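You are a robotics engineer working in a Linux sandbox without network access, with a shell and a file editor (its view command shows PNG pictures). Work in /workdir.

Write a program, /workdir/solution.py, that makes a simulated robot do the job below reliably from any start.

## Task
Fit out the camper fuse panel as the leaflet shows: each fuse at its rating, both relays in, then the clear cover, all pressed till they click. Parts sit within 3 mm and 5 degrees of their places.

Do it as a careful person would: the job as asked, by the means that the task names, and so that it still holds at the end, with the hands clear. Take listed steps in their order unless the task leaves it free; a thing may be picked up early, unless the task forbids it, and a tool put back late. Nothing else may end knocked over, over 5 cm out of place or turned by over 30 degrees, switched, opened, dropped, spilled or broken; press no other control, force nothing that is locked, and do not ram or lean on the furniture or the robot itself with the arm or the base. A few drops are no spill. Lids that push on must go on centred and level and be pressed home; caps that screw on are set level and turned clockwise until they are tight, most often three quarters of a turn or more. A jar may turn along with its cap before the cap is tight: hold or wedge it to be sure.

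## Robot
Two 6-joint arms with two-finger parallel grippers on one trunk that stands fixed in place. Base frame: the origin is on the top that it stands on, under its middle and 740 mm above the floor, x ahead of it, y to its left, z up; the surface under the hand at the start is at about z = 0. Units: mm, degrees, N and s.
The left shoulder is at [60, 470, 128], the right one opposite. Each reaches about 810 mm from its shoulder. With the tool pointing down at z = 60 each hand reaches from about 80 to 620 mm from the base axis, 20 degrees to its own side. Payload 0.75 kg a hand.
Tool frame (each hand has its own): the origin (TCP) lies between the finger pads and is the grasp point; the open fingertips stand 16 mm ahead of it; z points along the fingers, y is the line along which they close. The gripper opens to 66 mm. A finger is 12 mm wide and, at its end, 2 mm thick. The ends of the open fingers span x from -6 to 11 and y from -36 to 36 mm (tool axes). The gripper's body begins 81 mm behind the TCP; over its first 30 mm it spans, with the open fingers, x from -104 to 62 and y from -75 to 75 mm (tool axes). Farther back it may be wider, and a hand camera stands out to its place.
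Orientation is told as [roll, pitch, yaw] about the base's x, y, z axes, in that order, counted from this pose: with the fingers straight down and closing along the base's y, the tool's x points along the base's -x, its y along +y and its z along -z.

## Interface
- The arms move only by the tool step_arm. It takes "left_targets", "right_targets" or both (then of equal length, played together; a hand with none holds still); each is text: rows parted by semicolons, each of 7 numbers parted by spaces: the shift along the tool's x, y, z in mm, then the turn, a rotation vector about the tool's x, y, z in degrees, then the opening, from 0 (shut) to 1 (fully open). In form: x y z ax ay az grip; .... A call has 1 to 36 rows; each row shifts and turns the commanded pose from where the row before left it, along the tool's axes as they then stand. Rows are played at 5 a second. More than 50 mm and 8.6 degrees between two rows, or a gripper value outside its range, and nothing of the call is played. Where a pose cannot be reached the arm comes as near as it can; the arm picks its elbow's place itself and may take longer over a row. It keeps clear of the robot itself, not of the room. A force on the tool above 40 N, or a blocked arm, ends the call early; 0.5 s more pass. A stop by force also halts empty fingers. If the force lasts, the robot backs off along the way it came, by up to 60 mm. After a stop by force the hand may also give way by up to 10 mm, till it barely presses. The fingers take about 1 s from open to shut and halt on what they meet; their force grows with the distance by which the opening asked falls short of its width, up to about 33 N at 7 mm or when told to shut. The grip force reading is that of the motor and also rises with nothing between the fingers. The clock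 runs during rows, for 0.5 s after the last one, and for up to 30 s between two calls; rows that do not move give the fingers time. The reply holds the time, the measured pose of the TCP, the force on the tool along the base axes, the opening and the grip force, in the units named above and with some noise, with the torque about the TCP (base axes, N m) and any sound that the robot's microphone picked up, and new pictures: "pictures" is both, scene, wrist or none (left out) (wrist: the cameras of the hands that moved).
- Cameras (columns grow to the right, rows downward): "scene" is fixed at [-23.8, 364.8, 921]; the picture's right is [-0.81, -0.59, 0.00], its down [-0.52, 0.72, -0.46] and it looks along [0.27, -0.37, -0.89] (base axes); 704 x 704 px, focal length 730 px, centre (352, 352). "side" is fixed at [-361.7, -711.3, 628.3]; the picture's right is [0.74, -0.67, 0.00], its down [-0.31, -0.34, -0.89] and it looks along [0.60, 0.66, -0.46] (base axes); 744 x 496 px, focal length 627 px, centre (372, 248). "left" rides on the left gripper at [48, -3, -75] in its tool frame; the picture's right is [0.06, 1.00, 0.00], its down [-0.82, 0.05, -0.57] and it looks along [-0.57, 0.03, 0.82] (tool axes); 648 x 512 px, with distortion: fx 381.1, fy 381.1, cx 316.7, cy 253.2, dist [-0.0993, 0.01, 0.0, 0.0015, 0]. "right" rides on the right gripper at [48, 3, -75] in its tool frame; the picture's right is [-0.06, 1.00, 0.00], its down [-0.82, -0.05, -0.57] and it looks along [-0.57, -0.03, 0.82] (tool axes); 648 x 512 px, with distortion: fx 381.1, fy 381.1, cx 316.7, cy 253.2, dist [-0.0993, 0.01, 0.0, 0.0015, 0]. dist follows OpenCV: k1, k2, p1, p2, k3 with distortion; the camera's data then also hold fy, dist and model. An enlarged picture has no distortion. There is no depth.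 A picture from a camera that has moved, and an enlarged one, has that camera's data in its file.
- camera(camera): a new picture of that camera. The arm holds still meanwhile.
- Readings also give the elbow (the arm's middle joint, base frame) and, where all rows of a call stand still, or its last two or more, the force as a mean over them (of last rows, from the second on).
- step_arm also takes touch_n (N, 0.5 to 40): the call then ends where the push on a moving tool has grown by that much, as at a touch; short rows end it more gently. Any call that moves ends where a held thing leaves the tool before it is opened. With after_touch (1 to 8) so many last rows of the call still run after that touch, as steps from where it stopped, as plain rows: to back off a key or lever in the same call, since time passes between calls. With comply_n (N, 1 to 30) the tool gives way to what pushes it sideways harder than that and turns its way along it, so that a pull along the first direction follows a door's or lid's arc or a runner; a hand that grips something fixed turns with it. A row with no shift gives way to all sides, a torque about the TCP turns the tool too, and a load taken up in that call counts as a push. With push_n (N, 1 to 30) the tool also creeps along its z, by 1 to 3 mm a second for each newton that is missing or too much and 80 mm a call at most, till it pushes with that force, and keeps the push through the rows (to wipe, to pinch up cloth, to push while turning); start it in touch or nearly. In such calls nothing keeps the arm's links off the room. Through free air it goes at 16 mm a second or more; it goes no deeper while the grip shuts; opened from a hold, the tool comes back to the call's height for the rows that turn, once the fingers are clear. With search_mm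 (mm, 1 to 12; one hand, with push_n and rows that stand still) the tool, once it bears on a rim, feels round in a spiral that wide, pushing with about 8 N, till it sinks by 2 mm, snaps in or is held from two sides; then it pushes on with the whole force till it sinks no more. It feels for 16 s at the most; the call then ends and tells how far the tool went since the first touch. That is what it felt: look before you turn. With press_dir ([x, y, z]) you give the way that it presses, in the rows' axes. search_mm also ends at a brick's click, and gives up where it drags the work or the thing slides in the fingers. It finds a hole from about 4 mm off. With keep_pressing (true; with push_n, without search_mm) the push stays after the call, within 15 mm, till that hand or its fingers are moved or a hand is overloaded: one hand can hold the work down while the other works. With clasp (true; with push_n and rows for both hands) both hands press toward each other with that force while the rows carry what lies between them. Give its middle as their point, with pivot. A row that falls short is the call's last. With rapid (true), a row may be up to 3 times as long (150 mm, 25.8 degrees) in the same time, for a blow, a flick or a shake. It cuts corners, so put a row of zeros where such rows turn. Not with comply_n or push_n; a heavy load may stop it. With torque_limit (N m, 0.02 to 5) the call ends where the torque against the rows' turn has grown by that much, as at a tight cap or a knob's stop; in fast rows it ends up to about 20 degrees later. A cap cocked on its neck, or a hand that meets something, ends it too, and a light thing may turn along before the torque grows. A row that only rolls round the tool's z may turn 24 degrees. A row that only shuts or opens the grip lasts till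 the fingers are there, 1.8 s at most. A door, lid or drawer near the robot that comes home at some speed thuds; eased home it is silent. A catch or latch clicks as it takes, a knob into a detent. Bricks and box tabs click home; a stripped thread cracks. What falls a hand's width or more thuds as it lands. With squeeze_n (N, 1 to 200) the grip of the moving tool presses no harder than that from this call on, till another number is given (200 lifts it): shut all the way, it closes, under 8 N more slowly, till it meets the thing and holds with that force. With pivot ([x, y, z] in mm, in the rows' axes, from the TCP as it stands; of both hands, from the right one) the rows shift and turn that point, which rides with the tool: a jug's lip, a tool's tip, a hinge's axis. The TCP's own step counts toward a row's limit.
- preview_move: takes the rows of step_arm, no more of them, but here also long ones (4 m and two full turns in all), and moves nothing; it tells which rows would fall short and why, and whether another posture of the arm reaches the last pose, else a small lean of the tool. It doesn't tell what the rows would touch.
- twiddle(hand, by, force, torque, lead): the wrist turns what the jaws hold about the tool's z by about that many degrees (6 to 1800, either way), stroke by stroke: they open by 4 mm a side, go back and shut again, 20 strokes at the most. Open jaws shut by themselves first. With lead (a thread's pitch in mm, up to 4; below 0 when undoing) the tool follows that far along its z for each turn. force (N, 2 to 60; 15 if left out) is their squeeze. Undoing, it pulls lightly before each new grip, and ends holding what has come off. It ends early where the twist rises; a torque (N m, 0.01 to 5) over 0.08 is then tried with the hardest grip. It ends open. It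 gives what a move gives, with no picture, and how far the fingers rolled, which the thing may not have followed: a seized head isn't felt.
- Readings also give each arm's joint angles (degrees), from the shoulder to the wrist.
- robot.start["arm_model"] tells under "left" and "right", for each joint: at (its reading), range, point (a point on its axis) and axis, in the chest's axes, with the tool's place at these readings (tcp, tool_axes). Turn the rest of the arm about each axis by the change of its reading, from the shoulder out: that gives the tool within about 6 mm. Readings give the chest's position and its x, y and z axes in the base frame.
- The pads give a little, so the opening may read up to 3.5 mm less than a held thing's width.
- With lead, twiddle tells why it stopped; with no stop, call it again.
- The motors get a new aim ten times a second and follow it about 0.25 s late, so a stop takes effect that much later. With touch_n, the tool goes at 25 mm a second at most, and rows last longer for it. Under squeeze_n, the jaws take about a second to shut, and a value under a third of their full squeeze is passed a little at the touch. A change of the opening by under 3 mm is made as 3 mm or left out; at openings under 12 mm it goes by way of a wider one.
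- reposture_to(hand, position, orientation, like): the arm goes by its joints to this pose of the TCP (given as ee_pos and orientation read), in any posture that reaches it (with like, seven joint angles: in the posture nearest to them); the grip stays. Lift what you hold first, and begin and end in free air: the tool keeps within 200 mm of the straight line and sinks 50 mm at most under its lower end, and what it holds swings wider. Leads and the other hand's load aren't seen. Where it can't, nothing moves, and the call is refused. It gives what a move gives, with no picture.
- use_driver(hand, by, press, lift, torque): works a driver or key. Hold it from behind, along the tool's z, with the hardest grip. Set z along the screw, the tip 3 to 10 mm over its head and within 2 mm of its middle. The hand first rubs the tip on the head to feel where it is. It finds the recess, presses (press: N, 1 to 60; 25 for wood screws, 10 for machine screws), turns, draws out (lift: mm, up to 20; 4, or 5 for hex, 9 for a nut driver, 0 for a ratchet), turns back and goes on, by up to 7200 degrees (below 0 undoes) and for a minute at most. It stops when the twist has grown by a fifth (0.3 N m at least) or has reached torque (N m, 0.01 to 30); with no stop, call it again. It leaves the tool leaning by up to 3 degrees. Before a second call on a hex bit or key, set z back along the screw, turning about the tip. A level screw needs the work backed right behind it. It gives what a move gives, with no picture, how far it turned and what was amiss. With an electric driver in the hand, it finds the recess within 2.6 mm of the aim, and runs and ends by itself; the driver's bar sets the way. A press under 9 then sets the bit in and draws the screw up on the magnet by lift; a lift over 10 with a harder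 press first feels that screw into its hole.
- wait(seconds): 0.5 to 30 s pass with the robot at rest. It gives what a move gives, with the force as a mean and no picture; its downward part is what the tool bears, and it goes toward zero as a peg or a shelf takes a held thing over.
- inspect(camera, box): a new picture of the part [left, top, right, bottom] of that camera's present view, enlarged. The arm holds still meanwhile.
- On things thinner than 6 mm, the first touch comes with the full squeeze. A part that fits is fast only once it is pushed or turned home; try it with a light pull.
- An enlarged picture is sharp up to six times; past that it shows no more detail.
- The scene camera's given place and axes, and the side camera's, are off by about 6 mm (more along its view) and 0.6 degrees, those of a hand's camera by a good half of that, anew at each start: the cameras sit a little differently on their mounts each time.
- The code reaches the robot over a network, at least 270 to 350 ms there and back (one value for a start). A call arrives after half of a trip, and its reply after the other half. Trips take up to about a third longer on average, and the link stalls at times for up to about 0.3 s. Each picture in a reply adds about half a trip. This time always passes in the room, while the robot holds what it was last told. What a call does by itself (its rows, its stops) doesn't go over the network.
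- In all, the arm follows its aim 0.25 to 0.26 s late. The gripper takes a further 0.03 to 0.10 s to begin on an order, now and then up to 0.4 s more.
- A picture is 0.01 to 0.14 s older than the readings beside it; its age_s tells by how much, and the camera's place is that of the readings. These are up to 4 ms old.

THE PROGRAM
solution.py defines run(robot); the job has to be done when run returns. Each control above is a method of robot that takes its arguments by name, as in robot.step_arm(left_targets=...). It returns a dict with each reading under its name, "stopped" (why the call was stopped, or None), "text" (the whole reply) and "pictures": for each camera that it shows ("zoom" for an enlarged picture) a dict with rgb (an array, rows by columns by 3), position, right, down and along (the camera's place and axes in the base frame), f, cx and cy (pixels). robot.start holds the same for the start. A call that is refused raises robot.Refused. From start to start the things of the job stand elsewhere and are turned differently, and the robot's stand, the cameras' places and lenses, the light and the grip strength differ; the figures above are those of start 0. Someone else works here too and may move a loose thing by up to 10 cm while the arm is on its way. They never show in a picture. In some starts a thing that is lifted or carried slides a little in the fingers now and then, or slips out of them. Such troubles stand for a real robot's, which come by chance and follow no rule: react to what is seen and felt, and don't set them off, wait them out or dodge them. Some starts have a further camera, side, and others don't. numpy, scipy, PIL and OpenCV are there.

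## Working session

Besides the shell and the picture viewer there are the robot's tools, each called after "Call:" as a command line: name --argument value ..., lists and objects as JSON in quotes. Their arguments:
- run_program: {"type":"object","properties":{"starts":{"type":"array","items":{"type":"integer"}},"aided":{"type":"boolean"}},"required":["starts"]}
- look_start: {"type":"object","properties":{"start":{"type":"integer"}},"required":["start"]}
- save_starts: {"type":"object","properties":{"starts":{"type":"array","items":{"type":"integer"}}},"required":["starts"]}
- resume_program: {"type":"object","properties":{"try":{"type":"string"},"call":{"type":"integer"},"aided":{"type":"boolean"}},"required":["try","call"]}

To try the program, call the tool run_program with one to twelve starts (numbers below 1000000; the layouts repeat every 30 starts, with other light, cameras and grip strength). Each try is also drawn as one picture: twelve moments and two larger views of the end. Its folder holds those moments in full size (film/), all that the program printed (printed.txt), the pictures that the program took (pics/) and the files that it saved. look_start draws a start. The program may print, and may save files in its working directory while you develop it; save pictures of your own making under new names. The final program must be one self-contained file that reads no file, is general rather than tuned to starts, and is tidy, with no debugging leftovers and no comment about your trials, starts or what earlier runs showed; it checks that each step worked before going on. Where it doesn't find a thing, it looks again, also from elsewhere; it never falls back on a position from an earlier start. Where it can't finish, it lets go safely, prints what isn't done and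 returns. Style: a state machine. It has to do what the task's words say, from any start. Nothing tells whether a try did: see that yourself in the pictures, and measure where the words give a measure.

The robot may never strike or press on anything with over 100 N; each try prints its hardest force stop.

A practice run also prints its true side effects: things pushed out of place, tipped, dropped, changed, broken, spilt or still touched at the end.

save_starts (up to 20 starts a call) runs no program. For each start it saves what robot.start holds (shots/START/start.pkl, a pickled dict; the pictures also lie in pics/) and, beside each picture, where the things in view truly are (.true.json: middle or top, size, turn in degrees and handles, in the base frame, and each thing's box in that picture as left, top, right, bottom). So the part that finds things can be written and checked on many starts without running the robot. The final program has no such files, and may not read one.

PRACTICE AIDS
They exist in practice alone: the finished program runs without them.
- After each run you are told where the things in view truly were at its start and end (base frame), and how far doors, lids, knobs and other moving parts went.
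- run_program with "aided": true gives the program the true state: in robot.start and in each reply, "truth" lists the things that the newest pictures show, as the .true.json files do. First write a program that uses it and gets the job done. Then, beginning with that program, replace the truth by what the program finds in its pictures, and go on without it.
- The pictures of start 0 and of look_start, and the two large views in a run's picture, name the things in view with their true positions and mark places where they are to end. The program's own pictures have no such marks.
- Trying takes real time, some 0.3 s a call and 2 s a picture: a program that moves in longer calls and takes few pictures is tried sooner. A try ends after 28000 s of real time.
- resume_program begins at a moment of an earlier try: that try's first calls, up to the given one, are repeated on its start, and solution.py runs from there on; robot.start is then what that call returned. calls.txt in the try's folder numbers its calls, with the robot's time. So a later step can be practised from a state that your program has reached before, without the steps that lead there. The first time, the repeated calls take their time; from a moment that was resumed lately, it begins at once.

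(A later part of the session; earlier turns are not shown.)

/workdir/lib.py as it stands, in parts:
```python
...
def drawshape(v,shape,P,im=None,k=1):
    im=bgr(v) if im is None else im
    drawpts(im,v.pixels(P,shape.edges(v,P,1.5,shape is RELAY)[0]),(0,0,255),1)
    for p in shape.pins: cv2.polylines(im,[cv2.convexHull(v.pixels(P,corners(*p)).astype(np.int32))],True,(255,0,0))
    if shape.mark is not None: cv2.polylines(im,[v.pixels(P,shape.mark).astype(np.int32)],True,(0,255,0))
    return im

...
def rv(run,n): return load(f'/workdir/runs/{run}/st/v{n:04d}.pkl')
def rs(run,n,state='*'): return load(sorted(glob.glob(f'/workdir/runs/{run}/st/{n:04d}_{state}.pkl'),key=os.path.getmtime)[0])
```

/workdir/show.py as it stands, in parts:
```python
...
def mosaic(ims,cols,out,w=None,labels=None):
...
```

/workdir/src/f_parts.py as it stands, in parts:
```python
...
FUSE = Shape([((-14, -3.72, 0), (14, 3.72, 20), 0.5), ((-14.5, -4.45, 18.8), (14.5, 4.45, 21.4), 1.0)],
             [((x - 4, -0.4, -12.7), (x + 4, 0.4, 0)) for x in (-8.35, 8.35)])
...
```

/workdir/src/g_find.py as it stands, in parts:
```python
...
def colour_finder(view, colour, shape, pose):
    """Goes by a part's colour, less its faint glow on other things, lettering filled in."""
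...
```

```bash
cd /workdir && cat src/d_shape.py src/b_view.py; cat dev.py lib.py
```

```text
# ---------------------------------------------------------------------------
# Parts as sets of rounded boxes, and fitting them to pictures
# ---------------------------------------------------------------------------
CUBE_TURNS = [frame(turn) for turn in Rotation.create_group("O").as_matrix().round()]


def surface_points(low, high, spacing):
    axes = [np.linspace(a, b, int((b - a) / spacing) + 2) for a, b in zip(low, high)]
    points = np.array(list(itertools.product(*axes)))
    return points[((points == low) | (points == high)).any(axis=1)]


def box_edges(low, high, radius, eye, spacing, creases):
    """Points on a rounded box's outline as seen from `eye`, and their edges' directions.

    With `creases`, the edges between two faces in view count too.
    """
    low, high = np.add(low, radius), np.subtract(high, radius)
    points, directions = [], []
    for axis in range(3):
        i, j = (axis + 1) % 3, (axis + 2) % 3
        for si, sj in itertools.product((-1, 1), repeat=2):
            corner, outward = np.zeros((2, 3))
            corner[i], corner[j] = (low, high)[si > 0][i], (low, high)[sj > 0][j]
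            outward[i], outward[j] = si, sj
            faces = ((eye - corner) * outward > 0).sum()
            if faces == 1:
                across = np.cross(np.eye(3)[axis], eye - corner)
                outward = across * np.sign(across @ outward)
            elif not (faces and creases):
                continue
            count = max(1, int((high[axis] - low[axis]) / spacing))
            steps = low[axis] + (high[axis] - low[axis]) * (np.arange(count) + 0.5) / count
            points.append(corner + radius * outward / norm(outward) + np.outer(steps, np.eye(3)[axis]))
            directions.append(np.tile(np.eye(3)[axis], (count, 1)))
    return np.vstack(points), np.vstack(directions)


def crosses_box(points, eye, low, high):
    """Whether the lines of sight through the points pass through a box."""
    rays = points - eye
    rays[abs(rays) < 1e-9] = 1e-9
    ends = np.sort([(np.array(low) - eye) / rays, (np.array(high) - eye) / rays], axis=0)
    return ends[0].max(axis=1) < ends[1].min(axis=1)


class Shape:
    """A body of rounded boxes with its origin under its middle, and the pins below it."""

    def __init__(self, boxes, pins=(), mark=None):
        self.boxes, self.pins, self.mark = boxes, pins, mark
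        self.points = np.vstack([corners(low, high) for low, high, _ in boxes])
        self.low, self.high = self.points.min(axis=0), self.points.max(axis=0)
        self.middle, self.size = (self.low + self.high) / 2, self.high - self.low
        self.pin_length = max([-low[2] for low, _ in pins], default=0.0)
        self.all_points = np.vstack([self.points] + [corners(*pin) for pin in pins])
        self.travel = self.pin_length or DECK_Z - LABEL_Z
        self.hull = np.vstack([self.all_points, surface_points(self.low, self.high, 30)])
        self.twins = [np.eye(4)] if mark is not None else [np.eye(4), flat(0, 0, 180)]

    def centre(self, pose):
        return apply(pose, self.middle)

    def placed(self, turn, centre):
        """The pose with this turn that has the body's middle at `centre`."""
        return frame(turn[:3, :3], centre) @ shift(*-self.middle)

    def foot(self, pose):
        """The height of the body's lowest point."""
        return apply(pose, self.points)[:, 2].min()

    def look_alikes(self):
        """The turns about its middle that leave the body's outline about the same."""
        return [turn for turn in CUBE_TURNS
                if abs(abs(turn[:3, :3]) @ self.size - self.size).max() < 4]

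    def edges(self, view, pose, spacing, creases=False):
        """Points on the edges in view, the edges' directions, and their boxes' middles."""
        eye = (inv(pose) @ view.pose)[:3, 3]
        found = []
        for box in self.boxes:
            points, directions = box_edges(*box, eye, spacing, creases)
            free = np.ones(len(points), bool)
            for other in self.boxes:
                if other is not box:
                    free &= ~crosses_box(points, eye, other[0], other[1])
            middle = np.tile(np.add(box[0], box[1]) / 2, (len(points), 1))
            found.append(np.hstack([points, directions, middle])[free])
        if creases and self.mark is not None and eye[2] > self.high[2] + 10:
            points, directions = outline_points(self.mark, spacing)
            found.append(np.hstack([points, directions, np.tile(self.mark.mean(0), (len(points), 1))]))
        return np.split(np.vstack(found), 3, axis=1)


def stencil(size, polygons):
    """An image in which the convex hulls of these sets of pixels are filled."""
    image = np.zeros(size[::-1], np.uint8)
    for pixels in polygons:
        hull = cv2.convexHull(np.rint(np.clip(pixels, -2e3, 2e3) * 8).astype(np.int32))
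        cv2.fillConvexPoly(image, hull, 1, cv2.LINE_8, 3)
    return image


def disc(radius):
    return cv2.getStructuringElement(cv2.MORPH_ELLIPSE, (2 * int(radius) + 1,) * 2)


def ramp(values, zero, one):
    return np.clip((values - zero) / (one - zero), 0, 1)


class Finder:
    """Finds a shape in an image that is made from a view. Reaches are in mm."""

    creases = False
    reaches = (2.5, 1.5, 0.8, 0.5, 0.4)

    def __init__(self, view, image, shape):
        self.view, self.image, self.shape = view, image, shape

    def match(self, poses, reach):
        """The best of these poses, each slid across the line of sight, and its score up to 1."""
        view, shape = self.view, self.shape
        centre = shape.centre(poses[0])
        grain = 1.5 if shape.size.max() < 50 else 0.6
        zoom = grain * apply(inv(view.pose), centre)[2] / view.focal[0]
        origin = view.pixels(np.eye(4), centre)
        extent = max(abs(view.pixels(pose, shape.points) - origin).max() for pose in poses)
        half, slack = int(min(extent * zoom, 250)) + 5, int(reach * grain)
        steps = np.arange(-half - slack, half + slack + 1) / zoom
        grid = origin + np.stack(np.meshgrid(steps, steps), -1)
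        evidence = self.evidence(sample(blur(self.image, 0.4 / zoom), grid), view.shows(grid))
        best = (-np.inf, None, None, 1)
        for pose in poses:
            scores, full = self.scores(evidence, pose, 2 * half + 1, lambda points: (
                view.pixels(pose, points) - origin) * zoom + half)
            at = np.unravel_index(scores.argmax(), scores.shape)
            if scores[at] > best[0]:
                best = (scores[at], pose, at, full)
        score, pose, (r, c), full = best
        pixel = view.pixels(pose, shape.middle) + (np.array([c, r]) - slack) / zoom
        depth = apply(inv(view.pose) @ pose, shape.middle)[2]
        return shape.placed(pose, apply(view.pose, view.rays(pixel)[0] * depth)), score / full

    def fit(self, pose, sigma, reaches=None):
        """Fits a pose, turning it about the middle; also gives the share of the edges found."""
        view, shape = self.view, self.shape
        prior = pose = pose @ shift(*shape.middle)
        back = shift(*-shape.middle)
        pixels_per_mm = view.focal[0] / norm((inv(view.pose) @ pose)[:3, 3])
        for reach in reaches or self.reaches:
            reach = max(3, int(reach * pixels_per_mm))
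            points, directions, middles = shape.edges(view, pose @ back, 1.0, self.creases)
            pixels, normals, values, shown = cross_profiles(view, self.image, pose @ back, points,
                                                            directions, reach, middles)
            offsets, good = best_steps(self.strength(values[:, :-2] - values[:, 2:]), shown, 0.12)
            if good.sum() < 12:
                return prior @ back, 0.0
            pose, error, _ = solve_pose(view, pose, points[good] - shape.middle,
                                        (pixels + offsets[:, None] * normals)[good], normals[good],
                                        prior, sigma, 0.12 * reach)
        close = abs(error) < max(1.0, 0.2 * pixels_per_mm)
        return pose @ back, close.sum() / max(shown[:, reach].sum(), 0.5 * len(points))


class AreaFinder(Finder):
    """For an image in which the shape is light and all else is dark."""

    def strength(self, steps):
        return steps

    def evidence(self, patch, shown):
        return ((2 * patch - 1) * shown).astype(np.float32)

    def scores(self, evidence, pose, size, project):
        inside = stencil((size, size), [project(self.shape.points)])
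        around = cv2.dilate(inside, disc(4)) - inside
        filled = cv2.matchTemplate(evidence, inside.astype(np.float32), cv2.TM_CCORR)
        spilt = cv2.matchTemplate(np.maximum(evidence, 0), around.astype(np.float32), cv2.TM_CCORR)
        return filled - 0.5 * spilt, inside.sum()


class EdgeFinder(Finder):
    """For a shape whose faces may be lighter or darker than what lies beside them."""

    creases = True
    reaches = (1.2, 0.8, 0.5, 0.4)
    HEADINGS = np.arange(12) * np.pi / 12

    def __init__(self, view, shape, pose):
        softness = max(0.8, 0.2 * view.focal[0] / norm(shape.centre(pose) - view.pose[:3, 3]))
        self.gain = np.hypot(softness, 1.2)
        super().__init__(view, self.gain * np.log(blur(view.rgb, softness) + 12), shape)

    def strength(self, steps):
        return norm(steps, axis=2)

    def evidence(self, patch, shown):
        """For each heading, how clearly an edge runs that way."""
        down, right = np.gradient(blur(patch, 0.7) / self.gain, axis=(0, 1))
        slopes = np.array([norm(down * np.cos(a) - right * np.sin(a), axis=2) for a in self.HEADINGS])
        return np.sqrt(ramp(slopes - np.roll(slopes, 6, axis=0), 0.01, 0.12)) * shown

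    def scores(self, evidence, pose, size, project):
        points, directions, _ = self.shape.edges(self.view, pose, self.shape.size.max() / 16, True)
        pixels = project(points)
        x, y = (project(points + directions) - pixels).T
        headings = np.rint(np.arctan2(y, x) / self.HEADINGS[1]).astype(int) % 12
        span = evidence.shape[1] - size + 1
        places = np.clip(np.rint(pixels), 0, size - 1).astype(int)
        return sum(evidence[h, r:r + span, c:c + span] for h, (c, r) in zip(headings, places)), len(points)

# ---------------------------------------------------------------------------
# Pictures, and fitting the edges of a known shape to them
# ---------------------------------------------------------------------------
class View:
    """One picture with its lens; `pose` is where its camera is believed to be."""

    def __init__(self, picture):
        self.rgb = picture["rgb"].astype(np.float32)
        self.grey = self.rgb.mean(axis=2)
        self.size = np.array(self.grey.shape[::-1])
        self.focal = np.array([picture["f"], picture.get("fy", picture["f"])], float)
        self.centre = np.array([picture["cx"], picture["cy"]], float) - 0.5
        self.dist = np.array(picture.get("dist", np.zeros(5)), float)
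        axes = np.c_[picture["right"], picture["down"], picture["along"]]
        self.told = frame(Rotation.from_matrix(axes).as_matrix(), picture["position"])
        self.pose = self.told
        self.hidden = np.zeros(self.grey.shape, np.uint8)

    def project(self, points):
        """Pixels of points that are given in the camera's axes."""
        xy = points[..., :2] / np.maximum(points[..., 2:], 1.0)
        if self.dist.any():
            k1, k2, p1, p2, k3 = self.dist
            x, y = xy[..., 0], xy[..., 1]
            r2 = np.minimum(x * x + y * y, 2.0)
            gain = 1 + r2 * (k1 + r2 * (k2 + r2 * k3))
            xy = np.stack([x * gain + 2 * p1 * x * y + p2 * (r2 + 2 * x * x),
                           y * gain + 2 * p2 * x * y + p1 * (r2 + 2 * y * y)], -1)
        return xy * self.focal + self.centre

    def pixels(self, pose, points):
        """Pixels of the points of a thing with this pose in the room."""
        return self.project(apply(inv(self.pose) @ pose, points))

    def rays(self, pixels):
        pixels = (np.asarray(pixels, float) - self.centre) / self.focal
        xy = cv2.undistortPoints(pixels.reshape(-1, 1, 2), np.eye(3), self.dist)[:, 0]
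        return np.c_[xy, np.ones(len(xy))]

    def ground(self, pixels, z):
        """Where the rays through these pixels meet the level z."""
        rays = self.rays(pixels) @ self.pose[:3, :3].T
        eye = self.pose[:3, 3]
        return eye + rays * ((z - eye[2]) / np.minimum(rays[:, 2:], -0.05))

    def shows(self, pixels, margin=2):
        inside = ((pixels >= margin) & (pixels <= self.size - 1 - margin)).all(-1)
        at = np.clip(np.rint(pixels), 0, self.size - 1).astype(int)
        return inside & (self.hidden[at[..., 1], at[..., 0]] == 0)

    def hide(self, pose, points, margin=0):
        """Marks the hull of these points as something that blocks the view."""
        points = apply(inv(self.pose) @ pose, points)
        shares = np.linspace(0, 0.5, 9)[:, None, None, None]
        points = (points + shares * (points[:, None] - points)).reshape(-1, 3)
        points = points[(points[:, 2] > 5) & (norm(points[:, :2], axis=1) < 1.9 * points[:, 2])]
        if len(points) > 2:
            outline = cv2.convexHull(np.rint(self.project(points)).astype(np.int32))
            cv2.fillConvexPoly(self.hidden, outline, 1)
            cv2.polylines(self.hidden, [outline], True, 1, int(2 * margin) + 1)

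    def without(self, pose, points):
        """A copy in which a thing is hidden, if its pose is known."""
        view = copy.copy(self)
        view.hidden = self.hidden.copy()
        if pose is not None:
            view.hide(pose, points, 3)
        return view

    def plan(self, image, pose, xs, ys, z):
        """The level z of a thing as seen from straight above, and what of it is shown."""
        x, y = np.meshgrid(xs, ys, indexing="ij")
        pixels = self.pixels(pose, np.stack([x, y, np.full_like(x, z)], -1))
        return sample(image, pixels), self.shows(pixels)


def sample(image, pixels):
    pixels = np.asarray(pixels, np.float32)
    grid = pixels if pixels.ndim == 3 else pixels.reshape(-1, 1, 2)
    values = cv2.remap(image, grid, None, cv2.INTER_LINEAR, borderMode=cv2.BORDER_REPLICATE)
    return values.reshape(pixels.shape[:-1] + image.shape[2:])


def blur(image, sigma):
    return cv2.GaussianBlur(image, (0, 0), sigma)


def corners(low, high):
    return np.array(list(itertools.product(*zip(low, high))), float)


def peak_offset(before, at, after):
    """Where the parabola through three samples peaks, from the middle one."""
    return np.clip(0.5 * (before - after) / np.minimum(before - 2 * at + after, -1e-9), -0.5, 0.5)


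def outline_points(polygon, spacing, trim=1.0):
    """Points along a closed polygon, and the direction of the side at each."""
    points, directions = [], []
    for a, b in zip(polygon, np.roll(polygon, -1, axis=0)):
        length = norm(b - a)
        steps = np.linspace(trim, length - trim, max(2, int(length / spacing)))
        points.append(a + np.outer(steps, (b - a) / length))
        directions.append(np.tile((b - a) / length, (len(steps), 1)))
    return np.vstack(points), np.vstack(directions)


def cross_profiles(view, image, pose, points, directions, reach, middle=None):
    """The picture's values across the model's edges; the normals point away from `middle`."""
    pixels = view.pixels(pose, points)
    along = view.pixels(pose, points + 0.1 * directions) - pixels
    along /= np.maximum(norm(along, axis=1, keepdims=True), 1e-9)
    normals = along[:, ::-1] * [1, -1]
    if middle is not None:
        normals *= np.sign(((pixels - view.pixels(pose, middle)) * normals).sum(1))[:, None]
    grid = pixels[:, None] + np.arange(-reach, reach + 1)[:, None] * normals[:, None]
    values = sum(sample(image, grid + side * along[:, None]) for side in (-1.5, 0, 1.5)) / 3
    return pixels, normals, values, view.shows(grid)


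def best_steps(strength, shown, least):
    """Offset of the strongest step in each profile (near ones preferred), and if it counts."""
    count = strength.shape[1]
    offsets = np.arange(count) - (count - 1) / 2
    usable = shown[:, :-2] & shown[:, 2:]
    best = (strength * usable * (1 - 0.4 * (offsets / offsets[-1]) ** 2)).argmax(1)
    at = np.clip(best, 1, count - 2)
    row = np.arange(len(at))
    good = (best == at) & (strength[row, at] > least) & usable[row, at - 1] & usable[row, at + 1]
    return offsets[at] + peak_offset(*(strength[row, at + k] for k in (-1, 0, 1))), good


def solve_pose(view, pose, points, targets, normals, prior, sigma, noise, weights=1.0):
    """Moves a pose till its points lie on the targets along the normals, held by a prior."""
    sigma = np.asarray(sigma, float)
    for _ in range(4):
        def misfit(six):
            return ((view.pixels(pose @ untwist(six), points) - targets) * normals).sum(1) / noise
        error = misfit(np.zeros(6))
        slope = np.stack([(misfit(step) - error) / 1e-3 for step in 1e-3 * np.eye(6)], 1)
        trust = weights / (1 + (error / 2) ** 2)
        firmness = slope.T @ (slope * trust[:, None]) + np.diag(sigma ** -2)
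        pull = slope.T @ (trust * error) + twist(inv(prior) @ pose) / sigma ** 2
        pose = pose @ untwist(-np.linalg.solve(firmness, pull))
    error = ((view.pixels(pose, points) - targets) * normals).sum(1)
    return pose, error, firmness



# ======== development only ========
import pickle,os,sys,types,time,glob,json
np.set_printoptions(suppress=True,precision=2,linewidth=200)
_m=types.ModuleType('sol'); sys.modules['sol']=_m
for _n,_c in list(globals().items()):
    if isinstance(_c,type) and _n in('View','Arm','Linkage','Bench','Part','Grip','Plan','Job','Blocks','Descent','Shape'): _c.__module__='sol'; setattr(_m,_n,_c)
SHAPES=dict(FUSE=FUSE,RELAY=RELAY,COVER=COVER,FUSE_HOLDER=FUSE_HOLDER,RELAY_HOLDER=RELAY_HOLDER)
class Spy:
    def __init__(s,r,n=0): s.r,s.n,s.start,s.Refused,s.t,s.truth=r,n,r.start,r.Refused,0,{}
    def __getattr__(s,k):
        f=getattr(s.r,k)
        def g(**kw):
            s.n+=1
            try: x=f(**kw)
            except s.Refused as e: print('   !!REFUSED',k,e); raise
            s.t=x.get('t',s.t)
            for t in x.get('truth',[]) or []: s.truth.setdefault(t['name'],[]).append((s.n,t))
            ex=[l for l in x['text'].split('\n') if l and not l.startswith(('t:','left_','right_','left j','right j','chest','pict','stops so far')) ]
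            if ex and k in('step_arm','reposture_to'): print('   !!',s.n,k[:4],[e.replace('the commanded pose is now the measured one','').replace('since the first touch','')[:100] for e in ex])
            return x
        return g
class Pk(pickle.Pickler):
    def persistent_id(s,o):
        if isinstance(o,Spy): return 'robot'
        if isinstance(o,Shape): return [k for k,v in SHAPES.items() if v is o][0]
    def reducer_override(s,o):
        if isinstance(o,View):
            d=dict(o.__dict__); d['rgb']=cv2.imencode('.png',o.rgb.astype(np.uint8))[1]; d['grey']=None; d['hidden']=np.packbits(o.hidden)
            return _mkview,(),d,None,None,_setview
        return NotImplemented
def _mkview(): return View.__new__(View)
def _setview(v,d):
    v.__dict__.update(d); v.rgb=cv2.imdecode(d['rgb'],1).astype(np.float32); v.grey=v.rgb.mean(2); v.hidden=np.unpackbits(d['hidden'])[:v.grey.size].reshape(v.grey.shape)
for _f in(_mkview,_setview): _f.__module__='sol'; setattr(_m,_f.__name__,_f)
def save(o,f):
    with open(f,'wb') as h: Pk(h).dump(o)
def load(f,robot=None):
    class U(pickle.Unpickler):
        def persistent_load(s,k): return robot if k=='robot' else SHAPES[k]
    return U(open(f,'rb')).load()
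def light(a):
    b=copy.copy(a); b.optics=None; b.sightings=[]; b.reply={k:v for k,v in a.reply.items() if k not in('pictures','truth')}; return b
SPY=None
def watch(name,fmt):
    f=globals()[name]
    def g(*a,**k):
        r=f(*a,**k); print('    ',name,fmt(r,*a,**k)); return r
    globals()[name]=g
def install(robot):
    global SPY
    SPY=robot; os.makedirs('st',exist_ok=True)
    import builtins; _lf=open('log.txt','w')
    def _pr(*a,**k):
        builtins.print(*a,file=_lf,flush=True)
        if a and str(a[0]).startswith('Not done'): builtins.print(*a)
    globals()['print']=_pr
    step=Job.step
    def mystep(s,state):
        for a in s.arms: a.reply={k:v for k,v in a.reply.items() if k not in('pictures','truth')}
        save((s,state),f'st/{SPY.n:04d}_{state}.pkl')
        print(f'[{SPY.n}] t={SPY.t:.0f} {state} {s.part.name if s.part else ""} {s.arm.side if s.arm else ""}',flush=True)
        t0=time.process_time()
        try: r=getattr(s,state)()
        except (Halted,Dropped,s.robot.Refused) as e:
            import traceback; print('   EXC',type(e).__name__,[f'{x.name}:{x.lineno}' for x in traceback.extract_tb(e.__traceback__)][1:],s.arm.pose[:3,3],s.arm.width)
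            class J: 
                robot=s.robot
            def boom(): raise e
            setattr(s,state,boom)
            try: r=step(s,state)
            finally: delattr(s,state)
        if state=='plan' and s.plan_made:
            p=s.plan_made; sg=lambda T:int(round(lean_of(T)*np.sign(-T[2,0]+1e-6)))
            print('     plan',p.arm.side,sg(p.grip.tool(s.part.pose)),'>',sg(p.grip.tool(p.target)),'open',p.grip.opening,'cost %.1f'%p.cost,'final' if p.final else ('station',p.target[:3,3],p.target[2,:3]),'cpu %.1f'%(time.process_time()-t0))
        if state=='calibrate' and s.bench.panel is not None:
            print('     panel',twist(s.bench.panel))
            for a in s.arms: print('     ',a.side,len(a.sightings),a.offsets,a.mount,a.mount_prior[1][3]<1,'resid',np.array([twist(inv(s.bench.panel)@a.true_pose(q)@a.camera@seen) for q,seen,w in a.sightings]).std(0))
        if state=='read':
            b=s.bench; print('     leaflet',None if b.leaflet is None else twist(b.leaflet@shift(96.5))[2:5],'holders',[twist(p)[2:5] for _,p in b.holders],[(p.colour,None if p.pose is None else p.pose[:2,3].round(),len(p.other_places)) for p in b.parts if not p.fitted])
        return r
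    Job.step=mystep
    look=Arm.look
    def mylook(s,*a,**k):
        v=look(s,*a,**k); v.n=SPY.n; w=copy.copy(v); w.arm=light(s); save(w,f'st/v{SPY.n:04d}.pkl'); return v
    Arm.look=mylook
    watch('find_part',lambda r,v,*a:f'v{v.n} q={r[1]:.2f} {a[1].centre(r[0])} up {r[0][2,:3]} moved {a[1].centre(r[0])-a[2]}')
    watch('find_cover',lambda r,v,g,*a:f'v{v.n} q={r[1]:.2f} {twist(r[0])} moved {twist(inv(g)@r[0])}')
    watch('find_again',lambda r,v,c,sh,p:f'v{SPY.n} q={LASTQ[0]:.2f} fill={LASTQ[1]:.2f} '+('None' if r is None else str(twist(inv(p)@r))))
    watch('find_held',lambda r,v,c,sh,p:f'v{SPY.n} q={LASTQ[0]:.2f} w={v.width} '+('None' if r is None else str(twist(inv(p)@r))))
    tp=track_panel
    def mytp(v,g,reach,sigma):
        r=tp(v,g,reach,sigma)
        if reach<10: print('     panel here',f'v{v.n}',None if r is None else (len(r[1]),twist(inv(g)@r[0])))
        return r
    globals()['track_panel']=mytp
    touch,push=Descent.touch,Arm.push
    def mytouch(s,*a):
        n=SPY.n; LASTQ[2]=s; touch(s,*a); print('     touch',SPY.n-n,s.offset,'F',s.arm.force,'rot',rotvec(s.arm.pose@inv(s.target)))
    def mypush(s,f,*a):
        r=push(s,f,*a); tool,places,axes=s.linkage.chain(s.q)
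        print(f'       {"F" if f>7 else "f"}{f} {LASTQ[2].offset} {s.force} lead',s.angles(s.command)-s.q,'rot',rotvec(s.pose@inv(LASTQ[2].target))); return r
    Descent.touch,Arm.push=mytouch,mypush
LASTQ=[0,0,None]
_fp,_mt=Finder.fit,Finder.match
def _myfit(*a,**k):
    r=_fp(*a,**k); LASTQ[0]=r[1]; return r
def _mymatch(*a,**k):
    r=_mt(*a,**k); LASTQ[1]=r[1]; return r
Finder.fit,Finder.match=_myfit,_mymatch
def resume(robot,run,n,state=None):
    f=sorted(glob.glob(f'/workdir/runs/{run}/st/{n:04d}_{state or "*"}.pkl'),key=os.path.getmtime)[0]
    spy=Spy(robot,n); install(spy); job,state=load(f,spy)
    for a in job.arms: a.__dict__.setdefault('clicks',0); a.__dict__.setdefault('adrift',False)
    for p in job.bench.parts: p.__dict__.setdefault('rests',[])
    job.__dict__.setdefault('clicks_before',0)
    return job,state
def run(robot):
    spy=Spy(robot); install(spy); Job(spy).run()
import glob,pickle,json,os,sys,time
for _f in sorted(glob.glob('/workdir/src/[a-y]_*.py')): exec(compile(open(_f).read(),_f,'exec'))
from show import mosaic
np.set_printoptions(suppress=True,precision=2,linewidth=170)
def start(i): return pickle.load(open(f'/workdir/shots/{i}/start.pkl','rb'))
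def truth(i):
    T={}
    for f in glob.glob(f'/workdir/shots/{i}/pics/*.true.json'):
        for t in json.load(open(f))['things']: T[(t['name'],tuple(t['centre']))]=t
    return list(T.values())
def loadpic(f):
    p={k:(np.array(v) if isinstance(v,list) else v) for k,v in json.load(open(f[:-4]+'.json')).items()}; p['rgb']=cv2.imread(f)[...,::-1].copy(); return p
def bgr(v): return np.ascontiguousarray(v.rgb[...,::-1].astype(np.uint8))
def drawpts(im,uv,c=(0,0,255),r=1):
    for p in np.reshape(uv,(-1,2)):
        if abs(p).max()<5000: cv2.circle(im,tuple(int(x) for x in np.rint(p*16)),r*16,c,-1,cv2.LINE_AA,4)
PAN={0:(350,-50),1:(400,-100),2:(350,-50),3:(350,-100),4:(350,-100),5:(350,-150),6:(350,-100),7:(400,-100),8:(400,-150),9:(400,-100),10:(350,0),11:(400,-50),12:(400,-50),13:(400,-50),14:(400,-50),15:(350,-50),16:(400,-50),17:(400,0),18:(400,-100),19:(350,-50),20:(400,0),21:(400,-50),22:(400,-50),23:(400,-150),24:(400,-100),25:(400,-50),26:(400,0),27:(400,0),28:(400,-100),29:(400,-50)}
def views(run):
    out=[]
    for d in pickle.load(open(f'/workdir/runs/{run}/views.pkl','rb')):
        v=View.__new__(View); v.__dict__.update(d); v.rgb=v.rgb.astype(np.float32); v.grey=v.rgb.mean(2); out.append(v)
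    return out
def state(run): return pickle.load(open(f'/workdir/runs/{run}/state.pkl','rb'))
R15=['015_start2','015_start9','015_start22','015_start57','015_start48']
def cviews(run):
    V=views(run); S=state(run)
    for h in('left','right','scene'):
        vs=[v for v in V if v.side==h]
        if vs and not hasattr(vs[0],'bench'):
            w=bench_colour([v for v in vs if v.tag in('high','cal','scene')])
            for v in vs: v.bench=w
    for v in V:
        if v.side!='scene':
            a=Arm.__new__(Arm); a.__dict__.update(S[0][v.side]); a.linkage=Linkage.__new__(Linkage); a.linkage.__dict__.update(S[0][v.side]['linkage']); a.bench_colour=v.bench; a.place_view(v)
    return V
PAL=dict(wood=(90,90,60),brown=(20,60,110),clear=(200,160,120),grey=(220,220,220),red=(0,0,255),orange=(0,140,255),yellow=(0,255,255),green=(0,255,0),blue=(255,0,0),purple=(255,0,200))
def classes(v):
    im=np.zeros(v.rgb.shape,np.uint8)
    for c,p in PAL.items(): im[likeness(v,c)>.5]=p
    return im
def drawshape(v,shape,P,im=None,k=1):
    im=bgr(v) if im is None else im
    drawpts(im,v.pixels(P,shape.edges(v,P,1.5,shape is RELAY)[0]),(0,0,255),1)
    for p in shape.pins: cv2.polylines(im,[cv2.convexHull(v.pixels(P,corners(*p)).astype(np.int32))],True,(255,0,0))
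    if shape.mark is not None: cv2.polylines(im,[v.pixels(P,shape.mark).astype(np.int32)],True,(0,255,0))
    return im

class FakeRobot:
    def __init__(s,i): s.start=start(i)
def truebench(i):
    r=FakeRobot(i); A=[Arm(r,h) for h in('left','right')]; B=Bench(A); T=truth(i); B.panel=flat(*PAN[i],0)
    g=lambda n:[t for t in T if n in t['name']]
    t=g('leaflet')[0]; B.leaflet=flat(*t['centre'][:2],t['yaw']+90)@shift(-96.5)
    B.holders=[(sh,flat(*t['centre'][:2],t['yaw']+90)) for n,sh in(('fuse holder',FUSE_HOLDER),('relay holder',RELAY_HOLDER)) for t in g(n)]
    rel=g('cube')
    for p in B.parts+[B.spare]:
        p.rough=False
        if p.shape is FUSE: t=g(p.colour)[0]; p.pose=flat(*t['centre'][:2],t['yaw']+90,20)
        elif p.shape is COVER: t=g('cover')[0]; p.pose=flat(*t['centre'][:2],t['yaw']+90)
        else:
            t=rel.pop(0); p.pose=shift(*t['centre'])@flat(0,0,t['yaw']+90)@(frame((-90,0,0)) if t['tilt'] else np.eye(4))@shift(z=-7)
    B.wood=np.ones((len(MAP_X),len(MAP_Y)))
    return A,B

# ---- dev pickles offline
_src=open('/workdir/dev.py').read(); exec(compile(_src,'dev.py','exec'))
def rv(run,n): return load(f'/workdir/runs/{run}/st/v{n:04d}.pkl')
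def rs(run,n,state='*'): return load(sorted(glob.glob(f'/workdir/runs/{run}/st/{n:04d}_{state}.pkl'),key=os.path.getmtime)[0])
```

```bash
cd /workdir && python sm.py 033_start5; sed -n '/60 A/,$p' runs/033_start5/log.txt | head -80
```

```text
== 033_start5
30 A fuse t=0: STA0 SUR3 CAL22 LOC39 q.56 r0>0/0.4 PIC41 slip(4d,1mm) INS56 seek(0.8,-0.2,z6.3) PRE69 snap h0.6/F25
50 A fuse t=200: LOC86 q.87 r0>0/0.0 PIC88 INS100 seek(0.8,-0.6,z4.3) PRE111 snap h0.3/F27
20 A fuse t=296: LOC130 q.76 r-20>-20/0.5 PIC132 INS145 seek(-0.3,-0.3,z4.2) PRE156 snap h-0.3/F25
60 A fuse t=375: LOC172 q.67 r-28>-28/1.0 PIC174 !again LOC177 q.72 r-28>-28/1.0 PIC180 LOC190 q.75 r-28>-28/1.0 PIC193 !again LOC196 q.74 r-28>-28/1.0 PIC198 !again LOC200 q.70 r-28>-28/1.0 PIC202 LOC211 q.72 r-28>-28/1.0 PIC214 !again LOC217 q.74 r-28>-28/1.0 PIC219 !again LOC222 q.74 r-28>-28/1.0 PIC224 !again LOC227 q.74 r-28>-28/1.0 PIC230 !again LOC232 q.74 r-28>-28/1.0 PIC234 !again LOC236 q.74 r-28>-28/1.0 PIC238 !again LOC240 q.74 r-28>-28/1.0 PIC243 !again LOC246 q.75 r-28>-28/1.0 PIC248 !again LOC250 q.72 r-28>-28/1.0 PIC253 !again FIN255 <<Not done: 60 A fuse>> <<Not done: 40 A fuse>> <<Not done: first relay>> <<Not done: second relay>> <<Not done: cover>>
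[172] t=375 locate 60 A fuse right
     find_part v174 q=0.67 [197.72 168.25  30.7 ] up [ 0. -0.  1.] moved [-2.28 -4.25  0.7 ]
[174] t=379 plan 60 A fuse right
     plan right -28 > -28 open 43 cost 1.0 final cpu 0.1
[174] t=379 pick 60 A fuse right
     find_again v177 q=0.47 fill=0.14 None
[177] t=392 locate 60 A fuse right
     find_part v180 q=0.72 [196.98 168.03  30.7 ] up [0. 0. 1.] moved [-0.74 -0.22 -0.  ]
[180] t=402 plan 60 A fuse right
     plan right -28 > -28 open 43 cost 1.0 final cpu 0.1
[180] t=402 pick 60 A fuse right
     find_again v183 q=0.48 fill=0.16 [ -0.    -0.    -0.14  -1.48  -2.21 -10.  ]
[190] t=426 locate 60 A fuse right
     find_part v193 q=0.75 [196.47 167.43  30.7 ] up [ 0. -0.  1.] moved [-1.62 -3.02 10.  ]
[193] t=436 plan 60 A fuse right
     plan right -28 > -28 open 43 cost 1.0 final cpu 0.1
[193] t=436 pick 60 A fuse right
     find_again v196 q=0.46 fill=0.13 None
[196] t=448 locate 60 A fuse right
     find_part v198 q=0.74 [196.8  168.06  30.7 ] up [0. 0. 1.] moved [ 0.33  0.63 -0.  ]
[198] t=457 plan 60 A fuse right
     plan right -28 > -28 open 43 cost 1.0 final cpu 0.1
[198] t=457 pick 60 A fuse right
     find_again v200 q=0.49 fill=0.23 None
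[200] t=467 locate 60 A fuse right
     find_part v202 q=0.70 [196.75 167.98  30.7 ] up [0. 0. 1.] moved [-0.05 -0.08  0.  ]
[202] t=475 plan 60 A fuse right
     plan right -28 > -28 open 43 cost 1.0 final cpu 0.1
[202] t=475 pick 60 A fuse right
     find_again v204 q=0.59 fill=0.20 [-0.   -0.   -0.1  -1.15 -1.51 -8.45]
[211] t=498 locate 60 A fuse right
     find_part v214 q=0.72 [196.4  168.33  30.7 ] up [ 0. -0.  1.] moved [-1.24 -1.32  8.45]
[214] t=507 plan 60 A fuse right
     plan right -28 > -28 open 43 cost 1.0 final cpu 0.1
[214] t=507 pick 60 A fuse right
     find_again v217 q=0.49 fill=0.04 None
[217] t=518 locate 60 A fuse right
     find_part v219 q=0.74 [196.31 168.31  30.7 ] up [0. 0. 1.] moved [-0.09 -0.02  0.  ]
[219] t=527 plan 60 A fuse right
     plan right -28 > -28 open 43 cost 1.0 final cpu 0.1
[219] t=527 pick 60 A fuse right
     find_again v222 q=0.47 fill=0.09 None
[222] t=538 locate 60 A fuse right
     find_part v224 q=0.74 [196.01 168.31  30.7 ] up [0. 0. 1.] moved [-0.29 -0.   -0.  ]
[224] t=548 plan 60 A fuse right
     plan right -28 > -28 open 43 cost 1.0 final cpu 0.1
[224] t=548 pick 60 A fuse right
     find_again v227 q=0.47 fill=0.16 None
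[227] t=558 locate 60 A fuse right
     find_part v230 q=0.74 [196.   168.34  30.7 ] up [0. 0. 1.] moved [-0.02  0.03  0.  ]
[230] t=569 plan 60 A fuse right
     plan right -28 > -28 open 43 cost 1.0 final cpu 0.1
[230] t=569 pick 60 A fuse right
     find_again v232 q=0.48 fill=0.20 None
[232] t=579 locate 60 A fuse right
     find_part v234 q=0.74 [196.29 168.58  30.7 ] up [0. 0. 1.] moved [ 0.29  0.24 -0.  ]
[234] t=588 plan 60 A fuse right
     plan right -28 > -28 open 43 cost 1.0 final cpu 0.1
[234] t=588 pick 60 A fuse right
     find_again v236 q=0.48 fill=0.18 None
[236] t=598 locate 60 A fuse right
     find_part v238 q=0.74 [196.26 168.38  30.7 ] up [0. 0. 1.] moved [-0.02 -0.2   0.  ]
[238] t=608 plan 60 A fuse right
     plan right -28 > -28 open 43 cost 1.0 final cpu 0.1
[238] t=608 pick 60 A fuse right
     find_again v240 q=0.49 fill=0.16 None
[240] t=617 locate 60 A fuse right
     find_part v243 q=0.74 [196.38 168.45  30.7 ] up [0. 0. 1.] moved [ 0.11  0.07 -0.  ]
[243] t=628 plan 60 A fuse right
     plan right -28 > -28 open 43 cost 1.0 final cpu 0.1
[243] t=628 pick 60 A fuse right
     find_again v246 q=0.50 fill=0.16 None
[246] t=638 locate 60 A fuse right
     find_part v248 q=0.75 [196.32 168.29  30.7 ] up [0. 0. 1.] moved [-0.06 -0.16 -0.  ]
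[248] t=648 plan 60 A fuse right
     plan right -28 > -28 open 43 cost 1.0 final cpu 0.1
[248] t=648 pick 60 A fuse right
     find_again v250 q=0.51 fill=0.17 None
[250] t=658 locate 60 A fuse right
     find_part v253 q=0.72 [196.09 168.46  30.7 ] up [0. 0. 1.] moved [-0.23  0.18 -0.  ]
```

```bash
cd /workdir && cat src/a_geom.py src/c_panel.py src/h_kin.py; cat show.py sm.py ed.py
```

```text
import collections
import copy
import functools
import itertools

import cv2
import numpy as np
from scipy.optimize import least_squares
from scipy.spatial.transform import Rotation

# ---------------------------------------------------------------------------
# Poses: 4 x 4 matrices, in mm and degrees
# ---------------------------------------------------------------------------
inv = np.linalg.inv
norm = np.linalg.norm
TOOL_DOWN = np.diag([-1.0, 1.0, -1.0])
UP = np.array([0.0, 0.0, 1.0])


def rot(vector):
    return Rotation.from_rotvec(np.radians(vector)).as_matrix()


def rotvec(matrix):
    return np.degrees(Rotation.from_matrix(matrix[:3, :3]).as_rotvec())


def frame(turn=(0, 0, 0), shift=(0, 0, 0)):
    """The pose with this turn (a rotation vector or a matrix) and this shift."""
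    pose = np.eye(4)
    pose[:3, :3] = turn if np.ndim(turn) == 2 else rot(turn)
    pose[:3, 3] = shift
    return pose


def shift(x=0.0, y=0.0, z=0.0):
    return frame(np.eye(3), (x, y, z))


def flat(x, y, yaw, z=0.0):
    """The pose of something that stands level."""
    return frame((0, 0, yaw), (x, y, z))


def twist(pose):
    """Rotation vector and shift of a pose, as six numbers."""
    return np.r_[rotvec(pose), pose[:3, 3]]


def untwist(six):
    return frame(six[:3], six[3:6])


def apply(pose, points):
    return np.asarray(points, float) @ pose[:3, :3].T + pose[:3, 3]


def yaw_of(pose):
    return np.degrees(np.arctan2(pose[1, 0], pose[0, 0]))


def wrap(angle, period=360.0):
    return (angle + period / 2) % period - period / 2


def between(a, b, share):
    return a @ untwist(twist(inv(a) @ b) * share)


# ---------------------------------------------------------------------------
# The panel. Its axes: x to the terminals, y toward the first fuse, z up from the bench
# ---------------------------------------------------------------------------
DECK_Z = 29.0
LABEL_Z = 21.0
FUSE_Y = [103.0, 72.0, 41.0, 10.0, -21.0]
RELAY_Y = [-60.0, -100.0]
LABEL = np.array([(x, y, LABEL_Z) for x, y in
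                  ((-40.6, -125.1), (-25.5, -125.1), (-25.5, 125.1), (-40.6, 125.1))])
SLOT_SIZES = [(10.7, 3.8), (9.1, 3.8), (3.8, 9.1)]
RELAY_PINS = [(1.0, 8.4, 1), (1.0, -8.4, 1), (-7.8, 0.0, 1), (9.0, 0.0, 2)]
SLOTS = [(x, y, 0) for y in FUSE_Y for x in (-8.35, 8.35)]
SLOTS += [(x, y + dy, kind) for y in RELAY_Y for x, dy, kind in RELAY_PINS]
BLOOM = 0.25  # pixels by which white spreads into black
SLOT_POINTS = np.array([(x, y, DECK_Z) for x, y, _ in SLOTS])


def slot_template(size, scale, softness):
    """The light rim of a slot, as seen from above."""
    x, y = (np.arange(-n, n + 1) / scale for n in ((np.array(size) / 2 + 1.3) * scale).astype(int))

    def fill(inset):
        return np.outer(*(np.clip((s / 2 - inset - abs(v)) * scale + 0.5, 0, 1)
                          for s, v in zip(size, (x, y))))
    return blur((fill(0) - fill(0.85)).astype(np.float32), softness * scale)


def find_slots(view, pose, reach, scale):
    """Each slot's match with its rim, over a square of this reach round its expected place."""
    steps = int(reach * scale)
    mm_per_pixel = norm((inv(view.pose) @ pose)[:3, 3]) / view.focal[0]
    templates = [slot_template(size, scale, max(0.3, 0.8 * mm_per_pixel)) for size in SLOT_SIZES]
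    maps = []
    for x, y, kind in SLOTS:
        template = templates[kind]
        xs, ys = (np.arange(-n, n + 1) / scale for n in np.array(template.shape) // 2 + steps)
        patch, shown = view.plan(view.grey, pose, x + xs, y + ys, DECK_Z)
        match = cv2.matchTemplate(patch, template, cv2.TM_CCOEFF_NORMED)
        contrast = cv2.matchTemplate(patch, template - template.mean(), cv2.TM_CCORR)
        contrast /= template.var() * template.size
        lost = cv2.matchTemplate((~shown).astype(np.float32), np.ones_like(template), cv2.TM_CCORR)
        maps.append(np.where((lost < 0.5) & (contrast > 25), match, 0))
    return np.array(maps)


def track_panel(view, guess, reach=12.0, sigma=(4, 4, 4, 15, 15, 15)):
    """The panel's pose from a guess within `reach`; with it the slots seen and the firmness."""
    maps = np.maximum(find_slots(view, guess, reach, 2) - 0.3, 0)
    votes = sum(cv2.dilate(m, np.ones((5, 5))) + 0.2 * m for m in maps)
    best = np.array(np.unravel_index(votes.argmax(), votes.shape))
    pose = guess @ shift(*((best - votes.shape[0] // 2) / 2))
    edge_points, edge_directions = outline_points(LABEL, 5.0, 2.0)
    pixels_per_mm = view.focal[0] / norm((inv(view.pose) @ pose)[:3, 3])
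    for span, scale, least in ((3.5, 3, 0.55), (1.5, 5, 0.65), (0.8, 6, 0.7)):
        seen, targets = [], []
        for i, match in enumerate(find_slots(view, pose, span, scale)):
            r, c = np.array(np.unravel_index(match[1:-1, 1:-1].argmax(),
                                             np.array(match.shape) - 2)) + 1
            if match[r, c] > least and match[r - 1:r + 2, c - 1:c + 2].min() > 0:
                offset = np.array([r + peak_offset(*match[r - 1:r + 2, c]),
                                   c + peak_offset(*match[r, c - 1:c + 2])]) - len(match) // 2
                seen.append(i)
                targets.append(view.pixels(pose, SLOT_POINTS[i] + np.r_[offset / scale, 0]))
        pixels, normals, values, shown = cross_profiles(
            view, view.grey, pose, edge_points, edge_directions,
            int(max(4, 0.8 * span * pixels_per_mm)), LABEL.mean(0))
        offsets, good = best_steps(values[:, :-2] - values[:, 2:], shown, 35)
        if len(seen) < 2 or good.sum() < 8:
            return None
        points = np.vstack([np.repeat(SLOT_POINTS[seen], 2, axis=0), edge_points[good]])
        targets = np.vstack([np.repeat(targets, 2, axis=0),
                             (pixels + (offsets[:, None] - BLOOM) * normals)[good]])
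        normals = np.vstack([np.tile(np.eye(2), (len(seen), 1)), normals[good]])
        weights = np.r_[np.ones(2 * len(seen)), np.full(good.sum(), 0.3)]
        pose, error, firmness = solve_pose(view, pose, points, targets, normals, guess, sigma,
                                           0.25 * span, weights)
    if np.median(abs(error)) > 0.5 or np.median(abs(error[:2 * len(seen)])) > 0.6:
        return None
    return pose, seen, firmness


def panel_guesses(view, count=3):
    """Likely poses of the panel anywhere on the bench, by its white strip on a black body."""
    cell = 2.0
    light = np.log(blur(view.rgb.min(axis=2), 0.7) + 15)
    x, y = np.meshgrid(np.arange(-44, 27, cell), np.arange(-134, 135, cell), indexing="ij")
    strip = (x > LABEL[0, 0]) & (x < LABEL[1, 0]) & (abs(y) < LABEL[2, 1])
    template = blur(strip.astype(np.float32), 0.7)
    xs, ys = np.arange(-260, 261, cell), np.arange(-460, 461, cell)
    found = []
    for yaw in range(-60, 61, 2):
        grid = flat(330, -50, yaw)
        image, shown = view.plan(light, grid, xs, ys, LABEL_Z)
        image[~shown] = np.median(light)
        match = cv2.matchTemplate(image, template, cv2.TM_CCOEFF_NORMED)
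        contrast = cv2.matchTemplate(image, template - template.mean(), cv2.TM_CCORR)
        match *= np.clip(contrast / (template.var() * template.size), 0, 1)
        r, c = np.unravel_index(match.argmax(), match.shape)
        found.append((match[r, c], grid @ shift(xs[r] - x[0, 0], ys[c] - y[0, 0])))
    found.sort(key=lambda item: -item[0])
    return [pose for score, pose in found[:count] if score > 0.35]


# ---------------------------------------------------------------------------
# The arm's geometry
# ---------------------------------------------------------------------------
def turn_y(angle):
    c, s = np.cos(np.radians(angle)), np.sin(np.radians(angle))
    return np.array([[c, 0, s], [0, 1, 0], [-s, 0, c]])


def turn_z(angle):
    c, s = np.cos(np.radians(angle)), np.sin(np.radians(angle))
    return np.array([[c, -s, 0], [s, c, 0], [0, 0, 1]])


class Linkage:
    """Six joints: waist, shoulder, elbow, and a wrist whose three axes meet."""

    def __init__(self, model, chest):
        moving = [i for i, (low, high) in enumerate(model["range"]) if high > low]
        self.moving = moving
        self.limits = np.array(model["range"])[moving]
        points = np.array(model["point"])[moving] + chest
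        self.sense = np.sign(model["axis"][0][2])
        self.shoulder = points[1]
        self.upper, self.fore = norm(points[2] - points[1]), norm(points[4] - points[2])
        self.hand = norm(model["tcp"] + np.array(chest) - points[4])
        rise = np.degrees(np.arccos((points[2] - points[1])[2] / self.upper))
        waist = np.radians(self.sense * model["at"][0])
        ahead = (points[2] - points[1])[:2] @ [np.cos(waist), np.sin(waist)]
        self.crook = np.copysign(rise, ahead) - model["at"][1]

    def chain(self, q):
        """The tool's pose, and each joint's place and axis."""
        waist = turn_z(self.sense * q[0])
        fore = waist @ turn_y(q[1] + q[2])
        rolled = fore @ turn_z(self.sense * q[3])
        tool = rolled @ turn_y(q[4]) @ turn_z(self.sense * q[5])
        elbow = self.shoulder + (waist @ turn_y(q[1] + self.crook))[:, 2] * self.upper
        wrist = elbow + fore[:, 2] * self.fore
        places = np.array([self.shoulder, self.shoulder, elbow, wrist, wrist, wrist])
        axes = np.array([self.sense * waist[:, 2], waist[:, 1], waist[:, 1],
                         self.sense * fore[:, 2], rolled[:, 1], self.sense * tool[:, 2]])
        return frame(tool, wrist + tool[:, 2] * self.hand), places, axes

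    def pose(self, q):
        return self.chain(q)[0]

    def joints(self, pose, margin=0.0, longest=None, strict=True):
        """The joint angles for a tool pose, elbow up; None where it is out of reach."""
        x, y, z = pose[:3, 3] - pose[:3, 2] * self.hand - self.shoulder
        span = np.sqrt(x * x + y * y + z * z)
        if strict and not 150 < span < (longest or 598.0):
            return None
        waist = np.degrees(np.arctan2(y, x))
        lean = np.degrees(np.arctan2(np.hypot(x, y), z))
        a, b = self.upper, self.fore
        span = min(span, a + b - 3 if longest is None else longest)
        upper = lean - np.degrees(np.arccos((a * a + span * span - b * b) / (2 * a * span)))
        fore = lean + np.degrees(np.arccos((b * b + span * span - a * a) / (2 * b * span)))
        rest = (turn_z(waist) @ turn_y(fore)).T @ pose[:3, :3]
        roll, pitch, spin = np.degrees([np.arctan2(rest[1, 2], rest[0, 2]),
                                        np.arccos(np.clip(rest[2, 2], -1, 1)),
                                        np.arctan2(rest[2, 1], -rest[2, 0])])
        q = np.array([self.sense * waist, upper - self.crook, fore - upper + self.crook,
                      self.sense * roll, pitch, self.sense * spin])
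        within = (q > self.limits[:, 0] + margin).all() and (q < self.limits[:, 1] - margin).all()
        return q if within or not strict else None


def read_pose(reply, side):
    turn = Rotation.from_euler("xyz", reply[side + "_orientation"], degrees=True).as_matrix()
    return frame(turn @ TOOL_DOWN, reply[side + "_ee_pos"])


def tool_pose(point, yaw, tilt=0.0):
    """The tool pointing down at this yaw; a tilt above 0 lowers the hand camera's side."""
    return frame(turn_z(yaw) @ TOOL_DOWN @ turn_y(-tilt), point)

import sys,cv2,numpy as np
def mosaic(ims,cols,out,w=None,labels=None):
    ims=[cv2.imread(i) if isinstance(i,str) else i for i in ims]
    if w: ims=[cv2.resize(i,None,fx=w/max(i.shape[:2]),fy=w/max(i.shape[:2]),interpolation=cv2.INTER_AREA) for i in ims]
    H=max(i.shape[0] for i in ims);W=max(i.shape[1] for i in ims)
    rows=(len(ims)+cols-1)//cols
    M=np.zeros((rows*H,cols*W,3),np.uint8)
    for k,i in enumerate(ims):
        M[k//cols*H:k//cols*H+i.shape[0],k%cols*W:k%cols*W+i.shape[1]]=i
        if labels: cv2.putText(M,str(labels[k]),(k%cols*W+4,k//cols*H+16),0,.55,(0,0,255),2)
    cv2.imwrite(out,M)
if __name__=='__main__':
    mosaic(sys.argv[3:],int(sys.argv[1]),'v/a.png',int(sys.argv[2]) or None,[f.split('/')[-1][:-4] for f in sys.argv[3:]])
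import sys,re,os
import glob
for r in [os.path.basename(x) for a in sys.argv[1:] for x in sorted(glob.glob('runs/'+a+('' if '_' in a else '_*')))]:
    print('==',r); out=[]; line=''; F='F0'
    for l in open(f'runs/{r}/log.txt' if os.path.exists(f'runs/{r}/log.txt') else f'runs/{r}/printed.txt'):
        l=l.rstrip()
        m=re.match(r'\[(\d+)\] t=(\d+) (\w+) (.*?) ?(left|right)?$',l)
        if m:
            if m[3]=='next_part': out.append(line); line=''; continue
            if not line: line=f'{m[4]} t={m[2]}:'
            if m[3] not in('plan','carry','read'): line+=f' {m[3][:3].upper()}{m[1]}'
        elif 'find_part' in l or 'find_cover' in l: line+=' q'+re.search(r'q=(\S+)',l)[1][1:]
        elif 'find_again' in l and 'None' in l: line+=' !again'
        elif 'find_held' in l:
            v=re.search(r'\[(.*)\]',l)
            if not v: line+=' !held'
            else:
                v=[float(x) for x in v[1].split()]; a=max(map(abs,v[:3])); b=max(map(abs,v[3:]))
                if a>4 or b>2.5: line+=f' slip({a:.0f}d,{b:.0f}mm)'
        elif l.strip().startswith('plan '): w=l.split(); line+=f' {w[1][0]}{w[2]}>{w[4]}/{w[8]}'+('' if 'final' in l else 'S')
        elif 'SEEK' in l: v=[float(x) for x in re.findall(r'-?\d+\.\d*',l)]; line+=f' seek({v[6]:.1f},{v[7]:.1f},z{v[5]:.1f})'
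        elif 'PRESS' in l: w=l.split(); line+=f' h{float(w[2]):.1f}/{F}'; F='F0'
        elif re.match(r'\s+F\d',l): F=max(F,l.split()[0],key=lambda x:int(x[1:]))
        elif 'EXC' in l or 'REFUSED' in l or 'Not done' in l or 'Error' in l: line+=' <<'+l.strip()[:90]+'>>'
        elif '!!' in l:
            for k,t in(('snap','snap'),('pop','POP'),('thud','THUD'),('passed its limit','STOP'),('blocked','BLOCK'),('left the','LOST'),('repo','repo'),('as much as','t/o')):
                if k in l.replace('stopped','') : line+=' '+t
    out.append(line); print('\n'.join(out))
import re
def sub(f,a,b):
    f='src/'+f if not f.endswith('dev.py') else f
    s=open(f).read(); assert s.count(a)==1,(f,a[:60],s.count(a)); open(f,'w').write(s.replace(a,b))
def setdef(f,name,new):
    """replace a def (function or method) by name"""
    f='src/'+f; s=open(f).read()
    m=list(re.finditer(r'^( *)def '+name+r'\(',s,re.M)); assert len(m)==1,(name,len(m)); m=m[0]
    ind=m.group(1); rest=s[m.end():]
    e=re.search(r'\n+(?= {0,%d}[^ \n])'%len(ind),rest)
    end=m.end()+(e.start() if e else len(rest.rstrip('\n')))
    open(f,'w').write(s[:m.start()]+new.strip('\n')+s[end:])
```

```bash
cd /workdir && cat > t35.py <<'E'
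from lib import *
R='033_start5'
ims=[]
for n in (177,183,200):
    v=rv(R,n); j,_=rs(R,{177:174,183:180,200:198}[n],'pick')
    ims.append(drawshape(v,FUSE,j.part.pose))
    f=colour_finder(v,'blue',FUSE,j.part.pose)
    m=cv2.cvtColor((f.image*255).astype(np.uint8),cv2.COLOR_GRAY2BGR); m[v.hidden>0]//=2; m[v.hidden>0,2]=90
    ims.append(m)
mosaic(ims,4,'v/a.png',450)
E
python t35.py
```

```text
(no output)
```

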